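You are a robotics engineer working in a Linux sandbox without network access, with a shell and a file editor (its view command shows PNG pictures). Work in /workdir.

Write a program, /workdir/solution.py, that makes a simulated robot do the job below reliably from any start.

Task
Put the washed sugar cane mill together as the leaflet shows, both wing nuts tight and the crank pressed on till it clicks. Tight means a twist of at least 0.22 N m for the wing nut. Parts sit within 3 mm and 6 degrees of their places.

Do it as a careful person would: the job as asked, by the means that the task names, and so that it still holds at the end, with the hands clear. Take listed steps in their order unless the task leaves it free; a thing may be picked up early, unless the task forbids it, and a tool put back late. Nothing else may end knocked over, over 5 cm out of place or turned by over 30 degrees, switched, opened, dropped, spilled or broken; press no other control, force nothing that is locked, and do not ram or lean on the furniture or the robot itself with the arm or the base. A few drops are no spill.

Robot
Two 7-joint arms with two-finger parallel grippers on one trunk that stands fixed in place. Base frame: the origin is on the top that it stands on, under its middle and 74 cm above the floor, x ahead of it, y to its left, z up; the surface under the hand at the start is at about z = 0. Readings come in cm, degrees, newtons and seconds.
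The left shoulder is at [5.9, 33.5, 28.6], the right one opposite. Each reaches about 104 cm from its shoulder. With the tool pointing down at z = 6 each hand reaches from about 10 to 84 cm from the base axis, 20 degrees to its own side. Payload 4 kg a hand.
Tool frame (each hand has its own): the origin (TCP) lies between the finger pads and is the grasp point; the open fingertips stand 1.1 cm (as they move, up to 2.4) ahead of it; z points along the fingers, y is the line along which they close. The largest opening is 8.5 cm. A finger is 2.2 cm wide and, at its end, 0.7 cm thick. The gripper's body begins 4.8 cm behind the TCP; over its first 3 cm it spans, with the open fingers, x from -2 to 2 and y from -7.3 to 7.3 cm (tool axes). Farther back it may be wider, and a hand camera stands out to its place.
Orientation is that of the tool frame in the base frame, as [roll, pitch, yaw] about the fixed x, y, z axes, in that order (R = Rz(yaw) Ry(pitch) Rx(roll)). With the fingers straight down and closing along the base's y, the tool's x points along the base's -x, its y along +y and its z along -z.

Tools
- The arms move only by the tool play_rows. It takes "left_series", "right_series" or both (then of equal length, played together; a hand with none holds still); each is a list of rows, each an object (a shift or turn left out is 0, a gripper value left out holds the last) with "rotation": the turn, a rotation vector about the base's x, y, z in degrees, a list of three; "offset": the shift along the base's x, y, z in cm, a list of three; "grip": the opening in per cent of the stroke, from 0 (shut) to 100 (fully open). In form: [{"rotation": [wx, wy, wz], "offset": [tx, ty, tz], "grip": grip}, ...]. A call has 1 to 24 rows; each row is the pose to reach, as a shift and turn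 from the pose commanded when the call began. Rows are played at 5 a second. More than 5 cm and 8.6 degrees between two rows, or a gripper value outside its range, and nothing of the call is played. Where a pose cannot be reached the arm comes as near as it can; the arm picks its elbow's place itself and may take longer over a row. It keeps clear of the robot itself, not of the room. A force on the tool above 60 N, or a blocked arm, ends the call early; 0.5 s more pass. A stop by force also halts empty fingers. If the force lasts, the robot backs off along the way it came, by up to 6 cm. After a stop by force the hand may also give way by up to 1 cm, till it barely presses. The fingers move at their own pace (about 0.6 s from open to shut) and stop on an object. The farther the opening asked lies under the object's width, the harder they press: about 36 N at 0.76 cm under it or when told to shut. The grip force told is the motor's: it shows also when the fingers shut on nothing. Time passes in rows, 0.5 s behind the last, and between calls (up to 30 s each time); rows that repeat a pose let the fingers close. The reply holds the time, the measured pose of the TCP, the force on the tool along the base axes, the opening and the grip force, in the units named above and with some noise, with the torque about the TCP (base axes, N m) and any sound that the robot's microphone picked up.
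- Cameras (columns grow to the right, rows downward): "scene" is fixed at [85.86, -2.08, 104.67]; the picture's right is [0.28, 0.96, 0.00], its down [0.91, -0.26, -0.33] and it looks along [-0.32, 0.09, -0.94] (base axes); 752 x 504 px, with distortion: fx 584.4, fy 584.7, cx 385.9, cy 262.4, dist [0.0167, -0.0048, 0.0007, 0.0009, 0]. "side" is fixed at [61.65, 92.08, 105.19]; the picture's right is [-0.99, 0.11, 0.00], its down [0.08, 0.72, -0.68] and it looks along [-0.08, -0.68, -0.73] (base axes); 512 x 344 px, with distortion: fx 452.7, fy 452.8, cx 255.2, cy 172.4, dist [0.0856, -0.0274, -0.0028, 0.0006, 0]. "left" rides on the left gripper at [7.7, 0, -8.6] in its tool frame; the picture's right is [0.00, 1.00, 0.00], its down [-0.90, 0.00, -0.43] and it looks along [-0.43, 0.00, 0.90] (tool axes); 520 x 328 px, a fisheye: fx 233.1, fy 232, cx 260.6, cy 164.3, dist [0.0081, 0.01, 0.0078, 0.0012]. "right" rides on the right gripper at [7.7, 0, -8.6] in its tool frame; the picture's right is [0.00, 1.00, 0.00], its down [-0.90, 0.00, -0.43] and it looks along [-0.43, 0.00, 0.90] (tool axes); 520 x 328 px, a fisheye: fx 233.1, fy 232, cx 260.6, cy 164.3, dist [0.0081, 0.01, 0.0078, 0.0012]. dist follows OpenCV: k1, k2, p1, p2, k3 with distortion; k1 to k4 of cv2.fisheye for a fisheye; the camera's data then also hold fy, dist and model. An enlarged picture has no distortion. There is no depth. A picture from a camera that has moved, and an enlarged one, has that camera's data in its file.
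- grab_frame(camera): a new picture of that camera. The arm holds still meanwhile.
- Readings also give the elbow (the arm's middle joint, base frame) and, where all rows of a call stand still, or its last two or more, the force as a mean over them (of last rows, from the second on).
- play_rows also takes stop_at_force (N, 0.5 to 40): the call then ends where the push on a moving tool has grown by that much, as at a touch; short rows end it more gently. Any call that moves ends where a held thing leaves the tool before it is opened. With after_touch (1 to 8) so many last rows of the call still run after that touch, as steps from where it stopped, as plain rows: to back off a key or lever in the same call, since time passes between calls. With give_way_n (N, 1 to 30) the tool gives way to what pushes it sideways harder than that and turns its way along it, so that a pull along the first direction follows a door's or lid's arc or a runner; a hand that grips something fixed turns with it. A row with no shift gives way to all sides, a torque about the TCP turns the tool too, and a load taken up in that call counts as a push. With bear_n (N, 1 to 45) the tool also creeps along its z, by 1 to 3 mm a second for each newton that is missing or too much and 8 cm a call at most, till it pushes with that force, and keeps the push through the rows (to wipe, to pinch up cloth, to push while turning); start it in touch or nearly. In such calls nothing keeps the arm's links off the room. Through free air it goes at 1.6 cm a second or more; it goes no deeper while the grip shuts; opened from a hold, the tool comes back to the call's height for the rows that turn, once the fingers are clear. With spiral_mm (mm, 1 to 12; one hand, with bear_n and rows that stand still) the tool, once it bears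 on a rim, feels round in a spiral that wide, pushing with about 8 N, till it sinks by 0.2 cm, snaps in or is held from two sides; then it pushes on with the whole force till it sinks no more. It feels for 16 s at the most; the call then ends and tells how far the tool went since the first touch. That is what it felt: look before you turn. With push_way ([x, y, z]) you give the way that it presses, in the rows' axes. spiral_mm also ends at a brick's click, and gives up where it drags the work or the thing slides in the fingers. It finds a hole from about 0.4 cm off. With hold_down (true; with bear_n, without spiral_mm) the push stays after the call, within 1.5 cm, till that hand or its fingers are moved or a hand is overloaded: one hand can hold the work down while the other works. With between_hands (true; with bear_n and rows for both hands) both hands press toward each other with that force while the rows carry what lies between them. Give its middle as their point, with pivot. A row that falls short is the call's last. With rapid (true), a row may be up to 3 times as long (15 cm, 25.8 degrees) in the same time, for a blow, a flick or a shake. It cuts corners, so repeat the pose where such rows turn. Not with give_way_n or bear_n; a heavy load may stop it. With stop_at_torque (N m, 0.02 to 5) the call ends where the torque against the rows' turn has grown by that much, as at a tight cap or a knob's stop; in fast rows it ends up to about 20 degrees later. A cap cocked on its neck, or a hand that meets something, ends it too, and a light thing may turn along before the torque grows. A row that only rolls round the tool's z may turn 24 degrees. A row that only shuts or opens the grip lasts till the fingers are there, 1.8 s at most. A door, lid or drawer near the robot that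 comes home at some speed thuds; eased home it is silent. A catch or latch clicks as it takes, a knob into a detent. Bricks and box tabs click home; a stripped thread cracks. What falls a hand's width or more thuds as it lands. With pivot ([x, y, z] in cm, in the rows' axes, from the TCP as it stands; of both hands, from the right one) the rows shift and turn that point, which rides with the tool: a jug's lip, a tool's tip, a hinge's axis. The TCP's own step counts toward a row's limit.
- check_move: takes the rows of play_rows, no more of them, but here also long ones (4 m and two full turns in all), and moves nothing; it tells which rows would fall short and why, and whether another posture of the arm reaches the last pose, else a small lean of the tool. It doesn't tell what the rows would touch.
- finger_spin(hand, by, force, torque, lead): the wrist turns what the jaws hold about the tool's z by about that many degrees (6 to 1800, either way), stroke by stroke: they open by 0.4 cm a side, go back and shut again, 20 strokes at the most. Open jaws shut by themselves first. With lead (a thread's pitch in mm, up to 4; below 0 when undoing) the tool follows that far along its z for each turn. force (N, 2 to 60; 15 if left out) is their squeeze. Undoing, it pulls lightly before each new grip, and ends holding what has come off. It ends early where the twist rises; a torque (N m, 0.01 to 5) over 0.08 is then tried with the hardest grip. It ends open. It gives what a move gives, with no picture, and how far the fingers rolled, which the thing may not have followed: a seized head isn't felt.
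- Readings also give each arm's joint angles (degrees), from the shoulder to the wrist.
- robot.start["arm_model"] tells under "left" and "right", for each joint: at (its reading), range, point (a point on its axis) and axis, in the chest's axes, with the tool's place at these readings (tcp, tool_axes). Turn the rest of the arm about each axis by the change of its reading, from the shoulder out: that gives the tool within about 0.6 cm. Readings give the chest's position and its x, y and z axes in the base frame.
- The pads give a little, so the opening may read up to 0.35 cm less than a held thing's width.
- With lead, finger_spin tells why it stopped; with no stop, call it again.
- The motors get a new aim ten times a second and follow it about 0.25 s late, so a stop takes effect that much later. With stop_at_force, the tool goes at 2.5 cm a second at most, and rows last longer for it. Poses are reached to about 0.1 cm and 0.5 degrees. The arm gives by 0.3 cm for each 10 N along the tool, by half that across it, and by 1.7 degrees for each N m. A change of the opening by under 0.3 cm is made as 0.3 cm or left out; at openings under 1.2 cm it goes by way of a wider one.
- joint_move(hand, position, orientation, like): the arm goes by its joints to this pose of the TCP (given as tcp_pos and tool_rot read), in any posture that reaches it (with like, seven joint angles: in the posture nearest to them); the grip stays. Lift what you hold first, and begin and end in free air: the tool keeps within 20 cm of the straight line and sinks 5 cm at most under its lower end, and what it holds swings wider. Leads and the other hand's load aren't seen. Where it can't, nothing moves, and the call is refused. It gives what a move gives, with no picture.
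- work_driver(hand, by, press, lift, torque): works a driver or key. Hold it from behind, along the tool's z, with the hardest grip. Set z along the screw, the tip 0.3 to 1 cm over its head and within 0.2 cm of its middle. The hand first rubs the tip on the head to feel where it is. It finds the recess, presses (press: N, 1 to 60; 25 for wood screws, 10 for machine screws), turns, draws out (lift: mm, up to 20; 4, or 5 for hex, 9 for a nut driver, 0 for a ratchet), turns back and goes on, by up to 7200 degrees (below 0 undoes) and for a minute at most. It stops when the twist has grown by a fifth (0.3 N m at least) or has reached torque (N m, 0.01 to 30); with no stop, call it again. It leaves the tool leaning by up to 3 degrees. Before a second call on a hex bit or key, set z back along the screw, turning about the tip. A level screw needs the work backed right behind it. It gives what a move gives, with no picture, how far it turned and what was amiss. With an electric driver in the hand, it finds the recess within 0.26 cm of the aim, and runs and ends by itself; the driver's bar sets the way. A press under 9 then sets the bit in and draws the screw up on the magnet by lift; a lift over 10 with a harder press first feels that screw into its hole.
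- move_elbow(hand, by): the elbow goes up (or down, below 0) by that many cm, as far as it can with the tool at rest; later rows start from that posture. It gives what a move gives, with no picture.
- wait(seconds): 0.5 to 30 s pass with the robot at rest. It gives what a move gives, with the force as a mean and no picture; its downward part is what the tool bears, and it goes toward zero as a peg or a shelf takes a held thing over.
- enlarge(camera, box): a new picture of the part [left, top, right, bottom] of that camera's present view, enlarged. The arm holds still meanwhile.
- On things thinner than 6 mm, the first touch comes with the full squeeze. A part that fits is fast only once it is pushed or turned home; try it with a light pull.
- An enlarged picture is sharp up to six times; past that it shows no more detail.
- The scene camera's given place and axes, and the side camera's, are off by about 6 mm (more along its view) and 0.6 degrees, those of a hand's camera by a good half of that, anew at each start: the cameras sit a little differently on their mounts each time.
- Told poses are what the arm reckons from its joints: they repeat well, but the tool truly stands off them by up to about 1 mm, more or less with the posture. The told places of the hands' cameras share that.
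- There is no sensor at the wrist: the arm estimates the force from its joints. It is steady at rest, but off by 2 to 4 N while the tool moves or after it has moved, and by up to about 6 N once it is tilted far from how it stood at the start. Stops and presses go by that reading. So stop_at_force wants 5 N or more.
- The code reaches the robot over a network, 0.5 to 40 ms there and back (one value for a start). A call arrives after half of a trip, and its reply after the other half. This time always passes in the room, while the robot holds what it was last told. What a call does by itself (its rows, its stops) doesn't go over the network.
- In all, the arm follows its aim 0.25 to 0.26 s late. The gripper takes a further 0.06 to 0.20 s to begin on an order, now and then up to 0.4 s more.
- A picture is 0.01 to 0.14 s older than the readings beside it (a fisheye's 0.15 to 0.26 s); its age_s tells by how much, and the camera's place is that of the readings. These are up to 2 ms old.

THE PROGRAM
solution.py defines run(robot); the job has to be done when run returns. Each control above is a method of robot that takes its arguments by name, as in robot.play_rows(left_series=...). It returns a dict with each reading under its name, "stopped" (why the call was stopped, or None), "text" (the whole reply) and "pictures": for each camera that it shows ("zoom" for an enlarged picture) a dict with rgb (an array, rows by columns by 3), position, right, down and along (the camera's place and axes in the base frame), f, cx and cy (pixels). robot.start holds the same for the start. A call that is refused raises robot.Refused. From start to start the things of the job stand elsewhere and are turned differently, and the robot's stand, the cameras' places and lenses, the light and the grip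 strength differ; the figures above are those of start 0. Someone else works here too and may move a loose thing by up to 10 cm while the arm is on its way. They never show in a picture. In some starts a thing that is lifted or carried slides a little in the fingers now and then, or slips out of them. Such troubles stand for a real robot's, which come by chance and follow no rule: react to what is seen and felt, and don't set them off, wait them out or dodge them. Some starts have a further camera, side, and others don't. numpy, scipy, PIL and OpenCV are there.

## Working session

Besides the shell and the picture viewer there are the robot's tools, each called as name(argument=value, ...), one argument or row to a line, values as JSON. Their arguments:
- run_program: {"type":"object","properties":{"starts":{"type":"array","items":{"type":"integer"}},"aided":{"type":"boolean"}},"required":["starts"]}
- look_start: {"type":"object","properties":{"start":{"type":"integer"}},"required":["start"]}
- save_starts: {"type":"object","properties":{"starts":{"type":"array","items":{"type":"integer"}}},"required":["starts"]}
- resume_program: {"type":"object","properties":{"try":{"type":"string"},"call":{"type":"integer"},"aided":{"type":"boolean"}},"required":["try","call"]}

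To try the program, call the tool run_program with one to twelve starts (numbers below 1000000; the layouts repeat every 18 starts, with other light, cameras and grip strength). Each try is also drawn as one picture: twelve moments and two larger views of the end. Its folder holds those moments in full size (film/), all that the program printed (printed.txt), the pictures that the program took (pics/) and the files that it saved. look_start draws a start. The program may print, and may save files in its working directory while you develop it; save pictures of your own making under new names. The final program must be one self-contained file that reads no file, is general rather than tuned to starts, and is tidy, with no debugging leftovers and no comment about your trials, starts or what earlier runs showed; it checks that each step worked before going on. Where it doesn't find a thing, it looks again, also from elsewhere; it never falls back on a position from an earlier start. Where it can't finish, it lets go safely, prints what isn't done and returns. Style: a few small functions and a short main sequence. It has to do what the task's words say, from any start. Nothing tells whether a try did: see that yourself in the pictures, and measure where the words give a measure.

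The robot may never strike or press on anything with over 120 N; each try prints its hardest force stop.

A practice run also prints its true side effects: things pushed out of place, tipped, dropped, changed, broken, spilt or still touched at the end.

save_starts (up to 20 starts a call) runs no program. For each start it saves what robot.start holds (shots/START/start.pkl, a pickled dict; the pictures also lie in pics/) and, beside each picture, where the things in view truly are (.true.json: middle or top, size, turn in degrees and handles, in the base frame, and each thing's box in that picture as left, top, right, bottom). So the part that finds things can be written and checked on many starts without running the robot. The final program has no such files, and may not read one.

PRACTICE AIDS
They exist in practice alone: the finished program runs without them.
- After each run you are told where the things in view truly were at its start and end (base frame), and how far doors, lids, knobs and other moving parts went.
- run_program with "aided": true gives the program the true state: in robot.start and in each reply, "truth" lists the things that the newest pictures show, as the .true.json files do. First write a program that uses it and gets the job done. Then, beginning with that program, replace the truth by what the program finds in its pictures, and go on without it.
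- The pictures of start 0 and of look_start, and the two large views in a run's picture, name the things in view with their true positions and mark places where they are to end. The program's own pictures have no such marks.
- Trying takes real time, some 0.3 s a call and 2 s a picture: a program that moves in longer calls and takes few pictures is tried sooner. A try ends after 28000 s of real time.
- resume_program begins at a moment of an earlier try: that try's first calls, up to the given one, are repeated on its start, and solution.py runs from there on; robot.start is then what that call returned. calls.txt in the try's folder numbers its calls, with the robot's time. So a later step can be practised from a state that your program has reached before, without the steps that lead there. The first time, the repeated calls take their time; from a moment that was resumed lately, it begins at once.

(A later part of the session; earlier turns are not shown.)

```bash
cd /workdir && cat src/c_vision.py
```

```text
# ---------------------------------------------------------------- fitting shapes to pictures


class Picture:
    """An undistorted picture. Its pose is the told one with the camera's true mount."""

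    def __init__(self, data, mount, screens=()):
        self.data, self.mount, self.screens = data, mount, list(screens)
        self.told = axes(data['position'], data['down'], data['along'])
        self.f, self.middle = data['f'], np.array([data['cx'], data['cy']])
        self.size = np.array(data['rgb'].shape[1::-1])
        self.rgb = cv2.GaussianBlur(data['rgb'].astype(np.float32), (0, 0), 0.8)
        total = self.rgb.sum(2)
        red, green, blue = cv2.split(self.rgb / (total[..., None] + 40))
        self.layers = cv2.merge([np.sqrt(total / 3 + 4) * 0.1, (blue - green) * 1.5, (red - green) * 1.5])

    @property
    def pose(self):
        return self.told @ self.mount

    def colours(self):
        """A mask for each class of colour."""
        red, green, blue = cv2.split(self.rgb + 12)
        masks = {'blue': (blue > 1.2 * green) & (blue > 1.55 * red), 'warm': (red > 1.4 * blue) & (red > green),
                 'green': (green > 1.03 * np.maximum(red, blue)) & (green ** 2 > 1.3 * red * blue)}
        grey = ~(masks['blue'] | masks['warm'] | masks['green'])
        table = np.median(green[masks['green']]) if masks['green'].mean() > 0.02 else 130
        light = np.clip((green / table - 0.65) / 0.25, 0, 1)
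        return {**masks, 'light': grey * light, 'dark': grey * (1 - light)}

    def grain(self, point):
        """How many cm a pixel spans at this point."""
        return np.linalg.norm(self.pose[:3, 3] - point) / self.f

    def shrunk(self, scale):
        if scale >= 1:
            return self
        rgb = cv2.resize(self.data['rgb'], None, fx=scale, fy=scale, interpolation=cv2.INTER_AREA)
        cx, cy = (self.middle + 0.5) * scale - 0.5
        return Picture({**self.data, 'rgb': rgb, 'f': self.f * scale, 'cx': cx, 'cy': cy}, self.mount, self.screens)

    def project(self, points, pose=None):
        local = apply(inv(self.pose if pose is None else pose), points)
        return local[..., :2] / np.maximum(local[..., 2:], 0.1) * self.f + self.middle

    def on_level(self, pixels, height):
        """Where the rays of these pixels meet the level plane at that height."""
        rays = np.insert((np.asarray(pixels, float) - self.middle) / self.f, 2, 1.0, axis=-1) @ self.pose[:3, :3].T
        return self.pose[:3, 3] + rays * (height - self.pose[2, 3]) / np.minimum(rays[..., 2:], -1e-3)

    def holds(self, pixels, border=3):
        return ((pixels >= border) & (pixels < self.size - 1 - border)).all(-1)

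    def covered(self, placed):
        """A mask of the pixels that these (shape, pose) cover."""
        mask = np.zeros(self.size[::-1], np.uint8)
        for shape, pose in placed:
            for solid in shape.solids:
                ahead = apply(inv(self.pose) @ pose, solid)[:, 2] > 0.5
                if ahead.sum() > 2:
                    outline = self.project(apply(pose, solid[ahead])).clip(-1e4, 1e4).round().astype(np.int32)
                    cv2.fillConvexPoly(mask, cv2.convexHull(outline), 1)
        return mask

    def outline(self, shape, pose, most):
        """The edge points of a placed shape that face the camera: points, pixels, normals, weights."""
        eye = self.pose[:3, 3]
        points, directions, weights = shape.seen_edges(apply(inv(pose), eye), most)
        world = apply(pose, points)
        pixels = self.project(world)
        along = self.project(apply(pose, points + 0.01 * directions)) - pixels
        length = np.linalg.norm(along, axis=1) + 1e-9
        weights = weights * np.minimum(1, length * np.linalg.norm(world - eye, axis=1) / (0.01 * self.f))
        return points, pixels, along[:, ::-1] * [1, -1] / length[:, None], weights

    def edges(self, shape, pose, screens=()):
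        """The part of the outline that lies in the picture and behind no screen."""
        outline = self.outline(shape, pose, 1500)
        keep = self.holds(outline[1])
        for other, place in (*self.screens, *screens):
            back = inv(place)
            keep[keep] = other.entry(apply(back, self.pose[:3, 3]), apply(back @ pose, outline[0][keep]), 0.06) > 1
        return [column[keep] for column in outline]

    def match(self, pixels, normals, reach):
        """How far along its normal each edge point finds an edge, and how clear that edge is."""
        line = pixels[:, None] + np.arange(-reach - 2, reach + 3)[:, None] * normals[:, None]
        aside = normals[:, None, ::-1] * [1, -1]
        profile = sum(cv2.remap(self.layers, (line + k * aside).astype(np.float32), None, cv2.INTER_LINEAR,
                                borderMode=cv2.BORDER_REPLICATE) for k in (-1.5, 0, 1.5)) / 3
        slope = np.linalg.norm(profile[:, 2:] - profile[:, :-2], axis=2)
        before, here, after = slope[:, :-2], slope[:, 1:-1], slope[:, 2:]
        steps = np.arange(-reach, reach + 1)
        merit = np.where((here >= before) & (here > after), here, 0) * np.exp(-0.7 * (steps / reach) ** 2)
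        row, best = np.arange(len(pixels)), merit.argmax(1)
        a, b, c = before[row, best], here[row, best], after[row, best]
        offset = steps[best] + np.clip(0.5 * (a - c) / np.minimum(a - 2 * b + c, -1e-9), -0.5, 0.5)
        return offset, np.clip((b - 0.02) / 0.06, 0, 1) * (merit[row, best] > 0)


def fit(scene, spread, reaches, start=0.0):
    """Finds the numbers that lay shapes on the edges in pictures.

    scene(numbers) lists (picture, camera pose, shape, shape pose, screens); spread holds the expected
    size of each number. Returns the numbers and, for each entry, the share of edges that it confirms.
    """
    spread = np.asarray(spread, float)
    scaled = start / spread
    for reach in reaches:
        found = []
        for picture, camera, shape, pose, screens in scene(scaled * spread):
            back = picture.pose @ inv(camera)
            points, pixels, normals, weights = picture.edges(shape, back @ pose, screens)
            offset, clear = picture.match(pixels, normals, reach) if len(points) else (weights, weights)
            found.append((points, normals, (pixels * normals).sum(1) + offset, weights, clear))
        weights, clear = (np.concatenate([entry[k] for entry in found]) for k in (3, 4))

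        def misses(trial):
            return np.concatenate([(picture.project(apply(pose, points), camera) * normals).sum(1) - goal
                                   for (picture, camera, _, pose, _), (points, normals, goal, _, _)
                                   in zip(scene(trial * spread), found)])

        left = misses(scaled)
        slopes = np.array([misses(scaled + step) - left for step in np.eye(len(spread)) * 0.01]).T * 100
        for width in np.maximum(0.7, reach * np.array([1.0, 0.6, 0.4, 0.3, 0.3])):
            trust = weights * clear / (1 + (left / width) ** 2) ** 2 / (width + 1) ** 2
            step = -np.linalg.solve(slopes.T @ (slopes * trust[:, None]) + np.eye(len(spread)),
                                    slopes.T @ (trust * left) + scaled)
            scaled, left = scaled + step, left + slopes @ step
    ends = np.cumsum([len(entry[0]) for entry in found])[:-1]
    confirmed = np.split(weights * clear / (1 + (left / 1.5) ** 4), ends)
    return scaled * spread, [part.sum() / (whole.sum() + 8) for part, whole in zip(confirmed, np.split(weights, ends))]


def moved(shape, pose, six, pivot=None):
    """The pose shifted along the axes of the pivot and turned about them; by default it is the shape's middle."""
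    pivot = shift(*apply(pose, shape.centre)) if pivot is None else pivot
    return pivot @ nudge(six) @ inv(pivot) @ pose


def refine(pictures, shape, pose, spread, screens, doubt, pivot=None):
    """The pose, within about doubt cm of the given one, at which the shape best fits the pictures.

    Also returns the share of its edges that the worst of the pictures confirms.
    """
    middle, results = apply(pose, shape.centre), []
    finest = min(picture.grain(middle) for picture in pictures)
    levels = [[picture.shrunk(picture.grain(middle) / grain) for picture in pictures]
              for grain in (*[doubt / k for k in (4, 10, 25) if doubt / k > 1.4 * finest], finest)]
    for first in range(min(2, len(levels))):
        six = np.zeros(6)
        for level in levels[first:]:
            six, shares = fit(lambda n: [(p, p.pose, shape, moved(shape, pose, n, pivot), screens) for p in level],
                              spread, (5, 4, 3, 2), six)
        results.append((moved(shape, pose, six, pivot), min(shares)))
    return max(results, key=lambda result: result[1])


def at_rest(pictures, kind, pose, screens, doubt):
    """Like refine, for a thing that rests on the table or on a board."""
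    roll, way = kind.wobble, X
    if kind.rolls is not None and abs(pose[2, :3] @ kind.rolls) < 0.7:
        roll, way = 12, pose[:3, :3] @ kind.rolls
    spread = [doubt, doubt, 0.02 + 0.05 * kind.wobble, roll, kind.wobble, 5]
    return refine(pictures, kind.shape, pose, spread, screens, doubt, axes(kind.middle(pose), np.cross(Z, way), Z))


# ---------------------------------------------------------------- searching pictures for shapes

class Clues:
    """Small maps of where a picture shows the colours of a kind, and edges in eight directions."""

    def __init__(self, picture, kind, area, cell, hidden):
        scale = min(1.0, picture.grain(area) * 20 / kind.shape.radius)
        self.picture, self.kind = picture.shrunk(scale), kind
        self.half = int(cell / self.picture.grain(area)) + 1
        free, colour = (cv2.resize(mask.astype(np.float32), None, fx=scale, fy=scale, interpolation=cv2.INTER_AREA)
                        for mask in (~hidden, sum(picture.colours[name] for name in kind.colours) * ~hidden))
        dx, dy = (cv2.Sobel(self.picture.layers, cv2.CV_32F, *order) / 4 for order in ((1, 0), (0, 1)))
        across = [np.linalg.norm(dx * np.cos(a) + dy * np.sin(a), axis=2) for a in np.arange(8) * np.pi / 8]
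        edges = [cv2.GaussianBlur(np.clip((across[k] - 1.2 * across[k - 4] - 0.015) / 0.06, 0, 1) * free, (0, 0), 0.8)
                 for k in range(8)]
        side = 2 * self.half + 1
        maps = np.pad(np.array([*edges, colour, 1 - free], np.float32), ((0, 0), (side, side), (side, side)))
        maps[9] = np.pad(1 - free, side, constant_values=1)
        self.windows = np.lib.stride_tricks.sliding_window_view(maps, (side, side), (1, 2))

    def mean(self, layer, pixels):
        """The mean of a map over the pixels, for every shift of them within the cell."""
        column, row = np.clip(pixels.round().astype(int) + self.half + 1, 0, np.array(self.windows.shape[2:0:-1]) - 1).T
        return self.windows[layer, row, column].sum(0) / max(len(row), 1)

    def likeness(self, pose, top):
        """How like the thing the picture is, for every shift from this pose within the cell."""
        picture, shape = self.picture, self.kind.shape
        pixels, normals = picture.outline(shape, pose, 70)[1:3]
        direction = np.round(np.arctan2(normals[:, 1], normals[:, 0]) * 8 / np.pi).astype(int) % 8
        around = np.vstack([pixels + 2.5 * normals, pixels - 2.5 * normals])
        eye, far = (apply(inv(pose), p) for p in (picture.pose[:3, 3], picture.on_level(around, -20.0)))
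        around = around[shape.entry(eye, far, picture.grain(pose[:3, 3])) > 1]
        inside = picture.project(apply(pose, top))
        seen = 1 - 0.6 * self.mean(9, inside)
        filled = self.mean(8, inside) - 1.3 * self.mean(8, around)
        return filled * (0.5 * seen + self.mean(direction, pixels)) / seen ** 2

    def best_shift(self, pose, top):
        likeness, middle = self.likeness(pose, top), self.kind.middle(pose)
        peak = np.unravel_index(likeness.argmax(), likeness.shape)
        there = self.picture.on_level(self.picture.project(middle) + peak[::-1] - self.half, middle[2])
        return likeness[peak], shift(*(there - middle)) @ pose, top

    def search(self, spots):
        """The likeliest rough poses of the thing at rest near the spots, each with points on its top."""
        kind, best = self.kind, []
        spots = [spot for spot in spots if self.mean(8, self.picture.project([spot])).sum() > 0.1 * min(self.half, 15) ** 2]
        hits = [self.best_shift(shift(*spot) @ turn(Z * yaw) @ rest, top)
                for spot in spots for rest, top in zip(kind.rests, kind.tops) for yaw in range(0, 360, 8)]
        for likeness, pose, top in sorted(hits, key=lambda hit: -hit[0])[:200]:
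            new = all(np.any(np.array(kind.gap(pose, other)) > (0.2 * kind.shape.radius, 15)) for other, _ in best)
            if new and likeness > 0.15 and len(best) < 6:
                best.append((pose, top))
        return best


def mosaic(tiles):
    """One picture's data from enlarged parts of the same view."""
    f = tiles[0]['f']
    corners = np.array([(np.array(corner) - (tile['cx'], tile['cy'])) * f / tile['f']
                        for tile in tiles for corner in ((0, 0), tile['rgb'].shape[1::-1])])
    low = corners.min(0)
    width, height = (corners.max(0) - low).astype(int)
    rgb = np.zeros((height, width, 3), np.uint8)
    for tile in tiles:
        k = f / tile['f']
        cv2.warpAffine(tile['rgb'], np.c_[k * np.eye(2), -k * np.array([tile['cx'], tile['cy']]) - low], (width, height),
                       rgb, cv2.INTER_LINEAR, cv2.BORDER_TRANSPARENT)
    return {**tiles[0], 'rgb': rgb, 'cx': -low[0], 'cy': -low[1]}


def table_outline(picture):
    """The outline of the green table top, as far as the picture shows it."""
    green = cv2.morphologyEx(picture.colours['green'].astype(np.uint8), cv2.MORPH_OPEN, np.ones((7, 7)))
    patches = cv2.findContours(green, cv2.RETR_EXTERNAL, cv2.CHAIN_APPROX_SIMPLE)[0]
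    large = [patch for patch in patches if cv2.contourArea(patch) > 0.15 * max(map(cv2.contourArea, patches))]
    return picture.on_level(cv2.convexHull(np.vstack(large))[:, 0], 0.0)[:, :2].astype(np.float32)
```

```bash
cd /workdir && cat src/d_arm.py src/e_bench.py
```

```text
# ---------------------------------------------------------------- one arm and its camera

LOWEST = np.array([-150, -35, 22, -150, 14, -163])
HIGHEST = np.array([150, 100, 140, 150, 112, 163])


class Arm:
    """An arm with its elbow up. A posture is its six angles other than the upper arm's twist."""

    def __init__(self, robot, side, readings):
        self.robot, self.side, self.readings = robot, side, readings
        self.outward = 1 if side == 'left' else -1
        model = robot.start['arm_model'][side]
        joints = np.array([*model['point'], model['tcp']]) + robot.start['chest position']
        links = np.diff(joints[1::2], axis=0)
        self.shoulder = np.r_[joints[0, :2], joints[1, 2]]
        self.lengths = np.linalg.norm(links, axis=1)
        twists = np.sign((np.array(model['axis'])[::2] * [Z, *links]).sum(1))
        self.signs = np.array([twists[0], 1, 1, twists[2], 1, twists[3]])
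        self.lens = {**robot.start['pictures'][side]}
        self.camera = inv(self.pose) @ axes(self.lens['position'], self.lens['down'], self.lens['along'])
        self.mount = np.eye(4)
        self.held = self.in_hand = None

    def reading(self, name):
        return np.array(self.readings[f'{self.side}_{name}'], float)

    @property
    def pose(self):
        pose = shift(*self.reading('tcp_pos'))
        pose[:3, :3] = Rotation.from_euler('xyz', self.reading('tool_rot'), degrees=True).as_matrix()
        return pose

    @property
    def width(self):
        return float(self.reading('gripper_width'))

    def posture(self, pose):
        """The posture that puts the tool at this pose."""
        upper, fore, hand = self.lengths
        reach = pose[:3, 3] - hand * pose[:3, 2] - self.shoulder
        bend = np.arccos(np.clip((reach @ reach - upper ** 2 - fore ** 2) / (2 * upper * fore), -1, 1))
        lift = np.arctan2(np.hypot(*reach[:2]), reach[2]) - np.arctan2(fore * np.sin(bend), upper + fore * np.cos(bend))
        swing = np.arctan2(reach[1], reach[0])
        wrist = Rotation.from_euler('ZY', [swing, lift + bend]).as_matrix().T @ pose[:3, :3]
        return np.degrees([swing, lift, bend, np.arctan2(wrist[1, 2], wrist[0, 2]),
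                           np.arccos(np.clip(wrist[2, 2], -1, 1)), np.arctan2(-wrist[2, 1], wrist[2, 0])])

    def links(self, posture):
        """The poses of the upper arm, the forearm and the tool."""
        swing, lift, bend, twist, tilt, roll = posture
        upper = shift(*self.shoulder) @ turn(Z * swing) @ turn(Y * lift)
        fore = upper @ shift(z=self.lengths[0]) @ turn(Y * bend)
        wrist = fore @ shift(z=self.lengths[1]) @ turn(Z * twist) @ turn(Y * tilt) @ turn(Z * (roll + 180))
        return upper, fore, wrist @ shift(z=self.lengths[2])

    def body(self, pose, width):
        """The two limbs, the hand and what it holds, as a list of (shape, pose)."""
        upper, fore, _ = self.links(self.posture(pose))
        held = [(self.held.shape, pose @ self.in_hand)] if self.held else []
        return [(LIMB, upper), (LIMB, fore @ shift(z=-8)), *gripper(pose, width), *held]

    def sweep(self, start, goal, step, angle):
        """The tool's poses, at most step and angle apart, while the joints go evenly from start to goal."""
        first, last, count = self.posture(start), self.posture(goal), 1
        while True:
            poses = [self.links(posture)[2] for posture in np.linspace(first, last, count + 1)]
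            excess = (np.array([gap(a, b) for a, b in zip(poses, poses[1:])]) / (step, angle)).max()
            if excess <= 1:
                return poses[1:]
            count = int(count * excess) + 1

    def slack(self, pose):
        """By how many degrees the joints stay inside their ranges at this pose."""
        posture = self.posture(pose)
        return min((posture - LOWEST).min(), (HIGHEST - posture).min())

    def call(self, control, **arguments):
        reply = getattr(self.robot, control)(**arguments)
        self.readings.update(reply)
        return reply

    def play(self, poses, width=None, **options):
        """Takes the tool through the poses, one a row. Returns why it was stopped, or None."""
        grip = {} if width is None else {'grip': float(np.clip(width / 0.085, 0, 100))}
        while len(poses):
            start, rows = self.pose, []
            for pose in poses[:24]:
                rotation = rotvec_of(pose @ inv(start))
                if rows and np.linalg.norm(rotation) > 165:
                    break
                rows.append({'offset': (pose - start)[:3, 3].tolist(), 'rotation': rotation.tolist(), **grip})
            stopped = self.call('play_rows', **{f'{self.side}_series': rows}, **options)['stopped']
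            if stopped:
                return stopped
            poses = poses[len(rows):]
        return None

    def slide(self, goal, step=3.0, **options):
        """Takes the tool straight to the goal."""
        return self.play(between(self.pose, goal, step, 6.0), **options)

    def set_width(self, width):
        self.play([self.pose], width)

    def look(self, points=None):
        """An enlarged picture, from the hand's camera, of the place that the points span, or of all it sees."""
        self.call('wait', seconds=0.5)
        lens, size = self.lens, np.array(self.lens['rgb'].shape[1::-1])
        matrix = np.array([[lens['f'], 0, lens['cx']], [0, lens['fy'], lens['cy']], [0, 0, 1]])
        local = CUBE * 9 if points is None else apply(inv(self.pose @ self.camera), points)
        slopes = np.clip(local[:, :2] / np.maximum(local[:, 2:], 0.5), (-1.2, -0.8), (1.2, 0.8))
        pixels = cv2.fisheye.distortPoints(slopes[None], matrix, np.array(lens['dist']))[0].clip(0, size)
        half = np.clip(np.ptp(pixels, axis=0).max() / 2 + 5, size[0] / 12, size[1] / 2 - 2)
        middle = np.clip((pixels.min(0) + pixels.max(0)) / 2, half, size - half)
        zoom = self.robot.enlarge(camera=self.side, box=[*map(float, middle - half), *map(float, middle + half)])
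        told = dict(zip(('right', 'down', 'along', 'position'), (self.pose @ self.camera)[:3].T))
        return Picture({**zoom['pictures']['zoom'], **told}, self.mount, gripper(self.pose, self.width)[:1])

    def swing_to(self, goal):
        """Goes to the goal by the joints, with the elbow straight up."""
        like = np.insert(self.posture(goal) * self.signs, 2, 0.0)
        angles = Rotation.from_matrix(goal[:3, :3]).as_euler('xyz', degrees=True)
        self.call('joint_move', hand=self.side, position=goal[:3, 3].tolist(), orientation=angles.tolist(),
                  like=like.tolist())
# ---------------------------------------------------------------- what stands where, and getting about

DOWN = axes((0, 0, 0), -Y, -Z)
CUBE = box(SIDES, SIDES, SIDES)


class Trouble(Exception):
    """Something didn't go as it should."""


class Thing:
    """A thing on the table, or, once it has a seat, a part that sits in the frame."""

    def __init__(self, kind, pose):
        self.kind, self.shape, self.pose, self.seat = kind, kind.shape, pose, None

    @property
    def middle(self):
        return self.kind.middle(self.pose)

    @property
    def corners(self):
        return apply(self.pose, self.shape.corners)


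class Bench:
    """The robot's arms and what it knows of the table."""

    def __init__(self, robot):
        self.robot, self.things, self.frame, self.table = robot, [], None, None
        readings = dict(robot.start)
        self.left, self.right = self.arms = [Arm(robot, side, readings) for side in ('left', 'right')]
        self.scene_mount = np.eye(4)
        self.fixtures = [(MAST, np.eye(4))] + [(COLUMN, shift(*arm.shoulder[:2])) for arm in self.arms]

    def all_of(self, *kinds):
        return [thing for thing in self.things if thing.kind in kinds]

    def placed(self, *but):
        """The things that no hand holds, as a list of (shape, pose)."""
        but = (*but, *(arm.held for arm in self.arms))
        return [(thing.shape, thing.pose) for thing in self.things if thing not in but]

    def set_frame(self, pose):
        self.frame.pose = pose
        for thing in self.things:
            thing.pose = thing.pose if thing.seat is None else pose @ thing.seat

    def other(self, arm):
        return self.right if arm is self.left else self.left

    def nearest_first(self, point):
        return sorted(self.arms, key=lambda arm: np.linalg.norm(point - arm.shoulder))

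    def from_edge(self, point):
        """How far inside the table's outline a point lies."""
        return cv2.pointPolygonTest(self.table, (float(point[0]), float(point[1])), True)

    def level(self, point):
        """The height of the table or board under a point."""
        return max([0.0] + [BOARD_TOP for board in self.all_of(*BOARDS)
                            if board.shape.distance(apply(inv(board.pose), [[*point[:2], BOARD_TOP / 2]]))[0] < 0])

    def room(self, arm, pose, width, enough, *but):
        """How far the arm at this pose keeps from everything, but no more than enough."""
        body, other = arm.body(pose, width), self.other(arm)
        spare = clearance(body, other.body(other.pose, other.width), enough + 3) - 3
        return min(spare, clearance(body[1:], self.fixtures, enough),
                   clearance(body, self.placed(*but), enough), *(lowest(*piece) for piece in body))


def raised(pose, height):
    return shift(z=max(0.0, height - pose[2, 3])) @ pose


def waypoints(arm, start, goal):
    """Poses that a way from start to goal may pass: some over both ends and some strewn over the table."""
    poses = [shift(z=rise) @ end for end in (start, goal) for rise in (4, 10, 18, 28)]
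    poses += [arm.links(arm.posture(shift(z=4) @ end) - np.eye(6)[1] * back + np.eye(6)[4] * back * keep)[2]
              for end in (start, goal) for back in (10, 22, 35) for keep in (0, 1)]
    poses += [arm.links(posture)[2] for posture in np.random.default_rng(0).uniform(LOWEST, HIGHEST, (1500, 6))]
    return [pose for pose in poses if arm.slack(pose) > 1 and pose[2, 2] < 0.05 and 12 < pose[0, 3] and pose[2, 3] < 55
            and abs(pose[1, 3]) < 68]


def route(bench, arm, start, goal):
    """The corners of a short, free way from start to goal; None if there is none."""
    poses = [start, goal, *waypoints(arm, start, goal)]
    postures = np.array([arm.posture(pose) for pose in poses]) * [1, 1, 0.7, 0.5, 0.5, 0.2]
    lengths = np.linalg.norm(postures[:, None] - postures, axis=2) + 3
    rooms = [min(bench.room(arm, end, arm.width, 1.5) - 0.4, 0.8) for end in (start, goal)]

    @functools.lru_cache(None)
    def free(a, b):
        for pose in arm.sweep(poses[a], poses[b], 2, 8):
            margin = min(2.5, *(room + 0.12 * gap(pose, end)[0] for room, end in zip(rooms, (start, goal))))
            if bench.room(arm, pose, arm.width, max(margin, 0) + 0.1) < margin:
                return False
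        return True

    for _ in range(400):
        previous, path = dijkstra(lengths, indices=1, return_predecessors=True)[1], [0]
        while path[-1] > 1 or len(path) == 1:
            path.append(previous[path[-1]])
        if path[-1] < 0:
            return None
        blocked = next((pair for pair in zip(path, path[1:]) if not free(*pair)), None)
        if blocked is None:
            return [poses[k] for k in path]
        lengths[blocked] = lengths[blocked[::-1]] = np.inf
    return None


def travel(bench, arm, goal):
    """Takes the hand through free air to the goal."""
    corners = route(bench, arm, arm.pose, goal)
    if corners is None:
        raise Trouble(f'the {arm.side} arm has no free way')
    step, angle = (3.5, 7.0) if arm.held else (6.0, 18.0)
    poses = [pose for a, b in zip(corners, corners[1:]) for pose in (*arm.sweep(a, b, step, angle), b)]
    if arm.play(poses, rapid=not arm.held) or arm.slide(goal) or gap(arm.pose, goal)[0] > 1:
        raise Trouble(f'the {arm.side} arm was stopped on its way')


def go(bench, arm, goal):
    """Like travel, after the other arm has made way."""
    park(bench, bench.other(arm))
    travel(bench, arm, goal)


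def parking(arm):
    return shift(22, arm.outward * 62, 38) @ turn(Z * arm.outward * 60) @ DOWN


def park(bench, arm):
    if gap(arm.pose, parking(arm))[0] > 2:
        travel(bench, arm, parking(arm))


# ---------------------------------------------------------------- finding the things

def scene_picture(bench):
    """A sharp picture of the whole table."""
    height, width = bench.robot.start['pictures']['scene']['rgb'].shape[:2]
    boxes = [[max(0, i * width / 3 - 4), max(0, j * height / 3 - 3),
              min(width, (i + 1) * width / 3 + 4), min(height, (j + 1) * height / 3 + 3)]
             for i in range(3) for j in range(3)]
    tiles = [bench.robot.enlarge(camera='scene', box=part)['pictures']['zoom'] for part in boxes]
    return Picture(mosaic(tiles), bench.scene_mount, bench.fixtures)


def sightings(bench, picture, kind, spots, cell, *but):
    """(merit, share of edges confirmed, pose) of what looks like this kind near the spots, the best first."""
    others = [(thing.shape, thing.pose) for thing in bench.things
              if thing not in but and (thing.kind not in BOARDS or kind in BOARDS)]
    hidden = cv2.dilate(picture.covered(others + picture.screens), np.ones((9, 9))) > 0
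    ground = picture.on_level(np.indices(hidden.shape)[::-1, ::8, ::8].transpose(1, 2, 0), 0.0)
    beyond = np.array([[bench.from_edge(point) < 0.5 for point in row] for row in ground], np.uint8)
    hidden |= cv2.resize(beyond, hidden.shape[::-1], interpolation=cv2.INTER_NEAREST) > 0
    clues, found = Clues(picture, kind, np.mean(spots, 0), cell, hidden), []
    for pose, top in clues.search(spots):
        middle, eye = kind.middle(pose), picture.pose[:3, 3]
        rise = bench.level(middle) * (kind in PARTS)
        pose = shift(*(eye - middle) * rise / (eye - middle)[2]) @ pose
        pose, share = at_rest([picture], kind, pose, others, 0.2 + kind.shape.radius / 8)
        found.append((2 * share + clues.likeness(pose, top)[clues.half, clues.half], share, pose))
    return sorted(found, key=lambda sighting: -sighting[0])


def table_spots(bench, step, around=(45, 0), reach=75):
    """Points on the table, step apart, within reach of a place."""
    offsets = np.arange(-(reach // step), reach // step + 1) * step
    spots = [np.array([around[0] + x, around[1] + y, 0.0]) for x in offsets for y in offsets]
    return [spot for spot in spots if bench.from_edge(spot) > -step / 2]


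def add_best(bench, picture, kind):
    """Notes the thing of this kind that the picture shows best."""
    seen = sightings(bench, picture, kind, table_spots(bench, 16), 10)
    bench.things += [Thing(kind, pose) for _, _, pose in seen[:1]]


def add_leaflet(bench, pictures):
    """Notes the leaflet: a light card that faces the frame, with the green table before and beside it."""
    card = apply(CARD, [(x, y, 0) for x in np.linspace(-20, 20, 11) for y in (1, 4, 9, 15, 22, 28)])
    around = np.vstack([[(x, -11, 0) for x in np.linspace(-20, 20, 11)],
                        apply(CARD, [(22.5 * side, y, 0) for side in SIDES for y in (1, 3, 5, 8, 11, 14)])])
    points, weights = np.vstack([card, around]), np.r_[np.ones(len(card)), np.full(len(around), -2.0)]
    spots, best = np.array(table_spots(bench, 1.5, bench.frame.middle / 4, 40)), (-np.inf, None)
    votes = [np.pad((p.colours['light'] - p.colours['green']) * (1 - p.covered(p.screens)), 1) for p in pictures]
    for rotation in (turn(Z * yaw) for yaw in range(0, 360, 3)):
        facing = spots[unit(spots - bench.frame.middle) @ rotation[:3, 1] > 0.3]
        scores = np.zeros(len(facing))
        for picture, vote in zip(pictures, votes):
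            pixels = np.clip(picture.project(facing[:, None] + apply(rotation, points)) + 1, 0, picture.size + 1).astype(int)
            scores += vote[pixels[..., 1], pixels[..., 0]] @ weights
        if len(facing) and scores.max() > best[0]:
            best = scores.max(), shift(*facing[scores.argmax()]) @ rotation
    bench.things.append(Thing(LEAFLET, refine(pictures[-1:], LEAFLET.shape, best[1], [1, 1, 0.01, 0.01, 0.01, 3], [], 2.5)[0]))


def viewpoints(bench, arm, target, distance, leans, roll):
    """Free poses of the hand from which its camera looks at the target; those with an early lean and the
    wrist near that roll come first."""
    poses = []
    for (rank, lean), yaw in itertools.product(enumerate(leans), range(0, 360, 15)):
        tool = turn(Z * yaw) @ DOWN @ turn(Y * lean)
        pose = shift(*target - apply(tool @ arm.camera, [0, -0.15 * distance, distance])) @ tool
        if arm.slack(pose) > 6:
            poses.append((35 * rank + abs(arm.posture(pose)[5] - roll), pose))
    return (pose for _, pose in sorted(poses, key=lambda pair: pair[0])
            if clearance(arm.body(pose, 8.5), bench.placed(), 3) >= 3
            and clearance(gripper(pose, 8.5), bench.fixtures, 3) >= 3)


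def calibrate(bench, arm):
    """Looks at the frame from several sides to learn how the hand's camera truly sits, and where the frame is."""
    frame, pictures = bench.frame, []
    for roll, leans in ((-110, (25, 5)), (-50, (-25, -10, 5)), (50, (-25, -10, 5)), (110, (25, 5))):
        go(bench, arm, next(viewpoints(bench, arm, frame.middle, 27, leans, roll)))
        pictures.append(arm.look(frame.corners))
    rough = refine(pictures, frame.shape, flat(frame.pose), [2, 2, 0.01, 0.01, 0.01, 4], [], 2.5)[0]
    numbers = 0.0
    for scale in (0.3, 0.6, 1.0):
        small = [picture.shrunk(scale) for picture in pictures]
        numbers, shares = fit(lambda n: [(p, p.told @ nudge(n[6:]), frame.shape, moved(frame.shape, rough, n[:6]), [])
                                         for p in small],
                              [1, 1, 0.01, 0.01, 0.01, 2, 0.4, 0.4, 0.6, 0.4, 0.4, 0.4], (5, 4, 3, 2), numbers)
    if min(shares) < 0.25:
        raise Trouble('the frame is not where it seemed to be')
    arm.mount = nudge(numbers[6:])
    bench.set_frame(moved(frame.shape, rough, numbers[:6]))


def survey(bench):
    """Finds everything on the table and gets the cameras to agree."""
    for arm in bench.arms:
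        arm.slide(raised(arm.pose, 40), 4.5)
        arm.swing_to(parking(arm))
    picture = scene_picture(bench)
    bench.table = table_outline(picture)
    add_best(bench, picture, FRAME)
    bench.frame = bench.things[0]
    go(bench, bench.right, shift(*bench.frame.pose[:2, 3] - (5, 8), 36) @ DOWN @ turn(Y * -6))
    add_leaflet(bench, [picture, bench.right.look()])
    told = bench.frame.middle
    for arm in (bench.right, bench.left):
        calibrate(bench, arm)
    picture.mount = bench.scene_mount = inv(picture.told) @ shift(*(bench.frame.middle - told) * [1, 1, 0]) @ picture.told
    for kind in (*BOARDS, *PARTS):
        add_best(bench, picture, kind)
```

```bash
cd /workdir && cat src/f_plans.py src/g_handling.py
```

```text
# ---------------------------------------------------------------- ways to hold and to carry the parts

STAND_OFF = 4.5
Carry = collections.namedtuple('Carry', 'cost grip start end')


class Grip:
    """The tool's pose in a part's own axes, the part's width there, and whether it can be fitted so."""

    def __init__(self, pose, width, final, cost, play=0.35):
        self.pose, self.width, self.final, self.cost, self.play = pose, width, final, cost, play
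        self.opening = min(8.4, width + 1.5)


def grips(point, closing, approach, width, bite, leans=(0,), final=False, cost=0):
    """Grips whose fingertips reach by bite past a point. They lean about the line of closing, best by the first lean."""
    return [Grip(axes(point, side * closing, apply(turn(closing * lean), approach)) @ shift(z=bite - fingertip(width)),
                 width, final, cost + abs(lean - leans[0])) for lean in leans for side in SIDES]


LEANS = (0, 12, -12, 25, -25)
GRIPS = {
    PAN: grips((0, -7.45, 2.2), Y, -Z, 0.3, 1.15, (0,), True) + grips((0, -7.45, 2.2), Y, -Z, 0.3, 0.9, LEANS, True, 10)
    + grips((0, 7.45, 2.2), Y, -Z, 0.3, 1.2, LEANS) + grips((0, -7.45, 2.2), Y, -Z, 0.3, 1.2, LEANS)
    + grips((4.05, 0, 2.2), X, -Z, 0.3, 1.2, LEANS) + grips((-4.05, 0, 2.2), X, -Z, 0.3, 1.2, LEANS),
    SIEVE: grips((0, 0, 4.2), Y, -Z, 0.3, 1.4, LEANS, True) + grips((0, 0, 3.4), X, -Y, 7.4, 0.13, (0,), True, 20),
    LOWER: grips((0, 0, 0), Y, -Z, 3.9, 0.9, LEANS, True),
    DRIVE: grips((0.3, 0, 0), Y, -Z, 3.95, 0.9, LEANS, True),
    BLOCK: grips((0, 0, 1.6), X, -Z, 1.8, 1.0, (0,), True) + grips((0, 0, 1.6), X, -Z, 1.8, 1.5, LEANS)
    + grips((0, 0, 0), Y, -X, 2.38, 0.0, (-45, -30, -60)) + grips((0, 0, 0), X, -Y, 1.8, 0.0, (45, 30, 60)),
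    PLATE: grips((0, 0, 0.5), Y, -Z, 5.6, 0.8, LEANS, True),
    NUT: grips((0, 0, 2.2), Y, -Z, 0.35, 0.85, (0,), True) + grips((0, -0.45, 1.3), X, -Y, 3.55, 0.0, (15,))
    + grips((0, -0.27, 1.2), X, -Y, 3.55, 0.0, (25,), cost=30) + grips((0, 0.085, 1.12), X, -Y, 3.55, 0.0, (15,), cost=60)
    + grips((0, -0.27, 2.2), X, -Y, 3.55, 0.0, (-25,), cost=30),
    CRANK: grips((1.1, 0, 0), Y, -X, 2.6, 0.5, (-40, -25, -55, -10, -65), True)
    + grips((4.8, 0, -7.5), Z, Y, 2.6, 0.5, (45, 30, 60, 0, -30)) + grips((4.8, 0, -7.5), Z, -Y, 2.6, 0.5, (-45, -30, -60, 0, 30)),
}


def pinches(thing):
    """Rough grips, good only for moving the thing to a better place."""
    pose, found = thing.kind.level(thing.pose), []
    along = axes(thing.middle, pose[:3, np.abs(pose[2, :3]).argmin()], -Z)
    for yaw, lean, lift in itertools.product(range(0, 360, 15), (0, 30, -30), (0.05, 0.45, 0.9)):
        tool = along @ turn(Z * yaw) @ turn(Y * lean)
        tool = shift(z=thing.corners[:, 2].min() + lift + 1.1 * abs(tool[2, 0]) - tool[2, 3]) @ tool
        points = apply(inv(tool) @ thing.pose, thing.shape.skin)
        span = points[(np.abs(points[:, 0]) < 1.1) & (points[:, 2] < 0), 1]
        if len(span) and 0.2 < np.ptp(span) < 7.5:
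            tool = tool @ shift(0, (span.min() + span.max()) / 2, -fingertip(np.ptp(span)))
            found.append(Grip(inv(pose) @ tool, np.ptp(span), False, 30 * np.ptp(span) + 100 * lift + abs(lean), 2.0))
    return found


def awkwardness(bench, arm, thing, pose, grip):
    """What it costs the arm to hold the thing at this pose with this grip; inf if it can't."""
    tool = pose @ grip.pose
    back, lean = tool @ shift(z=-STAND_OFF), tilt_of(tool[:3, 2], -Z)
    if lean > 91 or min(arm.slack(tool), arm.slack(back), arm.slack(shift(z=5) @ tool)) < 3:
        return np.inf
    boards = bench.all_of(*BOARDS)
    floors, others = [(board.shape, board.pose) for board in boards], bench.placed(thing, *boards)
    hands = [gripper(tool, grip.width), gripper(tool, grip.opening), gripper(back, grip.opening)]
    if any(min(lowest(*piece) for piece in hand) < -0.2 or clearance(hand, floors, 0.0) < -0.2 for hand in hands[:2]):
        return np.inf
    room = min(clearance(hand + arm.body(tool, 0)[:2], others + bench.fixtures[:1], 1.5) for hand in hands)
    posture = arm.posture(tool)
    strain = max(0, 25 - arm.slack(tool)) + 0.05 * abs(posture[5]) + 0.1 * abs(posture[3])
    return np.inf if room < 0.1 else grip.cost + 0.5 * lean + strain + 15 / room


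def ways(bench, arm, thing, pose, among):
    """For each of these grips that is possible, its least cost and the thing's pose that gives it."""
    costs = {grip: min(((awkwardness(bench, arm, thing, variant, grip), variant) for variant in thing.kind.variants(pose)),
                       key=lambda pair: pair[0]) for grip in among}
    return {grip: pair for grip, pair in costs.items() if pair[0] < np.inf}


def best_carry(first, second, more=0.0):
    """The cheapest carry with a grip that two sets of ways share; more is added to its cost."""
    return min((Carry(first[grip][0] + second[grip][0] + more, grip, first[grip][1], second[grip][1])
                for grip in first if grip in second), key=lambda carry: carry.cost, default=Carry(np.inf, None, None, None))


def free_spots(bench, arm, thing):
    """Bare places on the table or on a board where the arm works easily, the best first."""
    heights = np.full((400, 400), -1.0, np.float32)
    solids = [np.c_[bench.table, np.zeros(len(bench.table))]]
    solids += [apply(pose, solid) for shape, pose in bench.placed(thing) + bench.fixtures for solid in shape.solids]
    for solid in sorted(solids, key=lambda corners: corners[:, 2].max()):
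        cv2.fillConvexPoly(heights, cv2.convexHull((solid[:, 1::-1] * 2 + 200).round().astype(np.int32)), solid[:, 2].max())
    room = sum(cv2.distanceTransform(np.uint8(np.abs(heights - level) < 0.1), cv2.DIST_L2, 5) for level in (0, BOARD_TOP)) / 2
    places = np.dstack([*(np.indices(heights.shape) - 200) / 2, heights])
    reach = {hand: np.linalg.norm((places - hand.shoulder)[..., :2], axis=2) for hand in bench.arms}
    merits = 6 * np.minimum(room - thing.shape.radius, 6) - np.abs(reach[arm] - 48) \
        - 0.3 * np.linalg.norm(places - thing.middle, axis=2)
    merits[(room < thing.shape.radius + 1) | (places[..., 0] < 15) | (np.minimum(*reach.values()) < 27) | (reach[arm] > 70)] = -np.inf
    spots = []
    while len(spots) < 4 and merits.max() > -np.inf:
        spots.append(places.reshape(-1, 3)[merits.argmax()])
        merits[np.linalg.norm(places - spots[-1], axis=2) < 10] = -np.inf
    return spots


def plan(bench, thing, goal):
    """(arm, carry, whether it ends at the goal) for the first of the fewest carries that lead to the goal."""
    kind = thing.kind
    arms = bench.nearest_first(thing.middle)
    takes = {arm: ways(bench, arm, thing, thing.pose, GRIPS[kind]) for arm in arms}
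    fits = {arm: ways(bench, arm, thing, goal, [grip for grip in GRIPS[kind] if grip.final]) for arm in arms}
    for arm in arms:
        if best_carry(takes[arm], fits[arm]).grip:
            return arm, best_carry(takes[arm], fits[arm]), True

    @functools.lru_cache(None)
    def stopovers(fitter, spot):
        """The thing's poses at a spot, and what it costs to get to the goal from each in one carry and in two."""
        poses = [shift(*spot) @ turn(Z * yaw) @ rest for rest in kind.rests for yaw in range(0, 360, 30)]
        stops = [ways(bench, fitter, thing, pose, GRIPS[kind]) for pose in poses]
        one = [best_carry(stop, fits[fitter]).cost for stop in stops]
        return poses, one, [min(best_carry(stop, other, more).cost for other, more in zip(stops, one)) for stop in stops]

    for further, arm, fitter in itertools.product((1, 2), arms, [arm for arm in arms if fits[arm]]):
        if further == 2:
            rough = ways(bench, arm, thing, thing.pose, pinches(thing))
            takes[arm].update(sorted(rough.items(), key=lambda item: item[1][0])[:8])
        for spot in free_spots(bench, fitter, thing) if takes[arm] else ():
            stops = stopovers(fitter, tuple(spot))
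            carries = [best_carry(takes[arm], ways(bench, arm, thing, pose, takes[arm]), more)
                       for pose, more in zip(stops[0], stops[further]) if more < np.inf]
            if any(carry.grip for carry in carries):
                return arm, min(carries, key=lambda carry: carry.cost), False
    raise Trouble(f'no hand has a grip for the {kind.name}')
# ---------------------------------------------------------------- looking at a part, taking it and setting it down

def around(points, margin):
    return (points[:, None] + margin * CUBE).reshape(-1, 3)


def view(bench, target, distance):
    """Brings a hand's camera over the target. Returns that arm."""
    for arm in bench.nearest_first(target):
        roll = np.clip(arm.posture(arm.pose)[5], -60, 60)
        for pose in viewpoints(bench, arm, target, distance, (25, 10, -5, 40, -20, 55), roll):
            arm.set_width(8.5)
            go(bench, arm, pose)
            return arm
    raise Trouble('no hand can look there')


def inspect(bench, thing, spot):
    """Looks closely for the thing at a spot. Returns the picture if it is there."""
    picture = view(bench, spot, 19 + 0.8 * thing.shape.radius).look(spot + (thing.shape.radius + 2) * CUBE * [1, 1, 0])
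    seen = sightings(bench, picture, thing.kind, [spot * [1, 1, 0]], 3, thing)
    if seen and seen[0][0] > 1.5:
        thing.pose = seen[0][2]
        return picture
    return None


def locate(bench, thing):
    """Finds a loose thing exactly. Returns a close picture of it."""
    picture = inspect(bench, thing, thing.middle)
    if picture is None:
        seen = sightings(bench, view(bench, thing.middle, 28).look(), thing.kind, table_spots(bench, 7, thing.middle, 14), 4.5, thing)
        picture = seen and inspect(bench, thing, thing.kind.middle(seen[0][2]))
    if not picture:
        raise Trouble(f'the {thing.kind.name} is not to be seen')
    return picture


def take(bench, arm, thing, carry, first):
    """Picks the thing up; first is a picture of it from elsewhere."""
    grip = carry.grip
    arm.set_width(grip.opening)
    go(bench, arm, carry.start @ grip.pose @ shift(z=-STAND_OFF))
    pictures = [first, arm.look(around(thing.corners, 0.7))]
    thing.pose, share = at_rest(pictures, thing.kind, thing.pose, bench.placed(thing), 0.6)
    if share < 0.25:
        raise Trouble(f'the {thing.kind.name} has moved')
    tool = min(thing.kind.variants(thing.pose), key=lambda variant: gap(variant, carry.start)[1]) @ grip.pose
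    tool = shift(z=max(0, bench.level(tool[:3, 3]) - lowest(*gripper(tool, grip.width)[0]))) @ tool
    arm.slide(tool @ shift(z=-STAND_OFF))
    arm.slide(tool, stop_at_force=7)
    if gap(arm.pose, tool)[0] > 0.35:
        arm.slide(tool @ shift(z=-STAND_OFF))
        raise Trouble(f'something is in the way of the hand at the {thing.kind.name}')
    arm.set_width(0)
    if arm.width < 0.12 or abs(arm.width + 0.1 - grip.width) > grip.play:
        arm.set_width(grip.opening)
        arm.slide(tool @ shift(z=-STAND_OFF))
        raise Trouble(f'the {thing.kind.name} is not between the fingers')
    arm.held, arm.in_hand = thing, inv(grip.pose)
    thing.pose = arm.pose @ arm.in_hand
    if grip.final:
        see_held(bench, arm, arm.look(around(thing.corners, 0.5)), 0.1, 0.02)
    arm.slide(shift(z=3) @ arm.pose, 1.0)


def see_held(bench, arm, picture, across=0.02, down=0.2):
    """Corrects where the held thing sits between the pads. It is expected to have slid by so many cm across and down,
    and by much more only if the picture leaves no doubt."""
    thing, tool = arm.held, arm.pose
    pads = axes(apply(tool, (0, 0, fingertip(arm.width) - 0.7)), tool[:3, 1], Z - tool[:3, 1] * tool[2, 1])
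    near, far = (refine([picture], thing.shape, tool @ arm.in_hand, spread, bench.placed(), doubt, pads)
                 for spread, doubt in (([across, 0.03, down, 0.2, 0.2, 0.2], 0.6), ([0.3, 0.03, 0.6, 0.2, 8, 0.2], 1.2)))
    thing.pose, share = far if far[1] > near[1] + 0.12 else near
    arm.in_hand = inv(tool) @ thing.pose
    return share


def bring(arm, pose):
    """The pose of the tool that puts the held thing at this pose."""
    return pose @ inv(arm.in_hand)


def let_go(arm, opening):
    """Opens the fingers and draws them back."""
    arm.held.pose, arm.held = arm.pose @ arm.in_hand, None
    arm.set_width(opening)
    arm.slide(arm.pose @ shift(z=-STAND_OFF), 1.5)


def set_down(bench, arm, carry):
    """Stands the held thing on the table."""
    go(bench, arm, bring(arm, shift(z=2.0) @ carry.end))
    if not arm.slide(bring(arm, shift(z=0.4) @ carry.end), 0.4, stop_at_force=6):
        arm.slide(bring(arm, shift(z=-0.1) @ carry.end), 0.1, stop_at_force=6)
    let_go(arm, carry.grip.opening)
```

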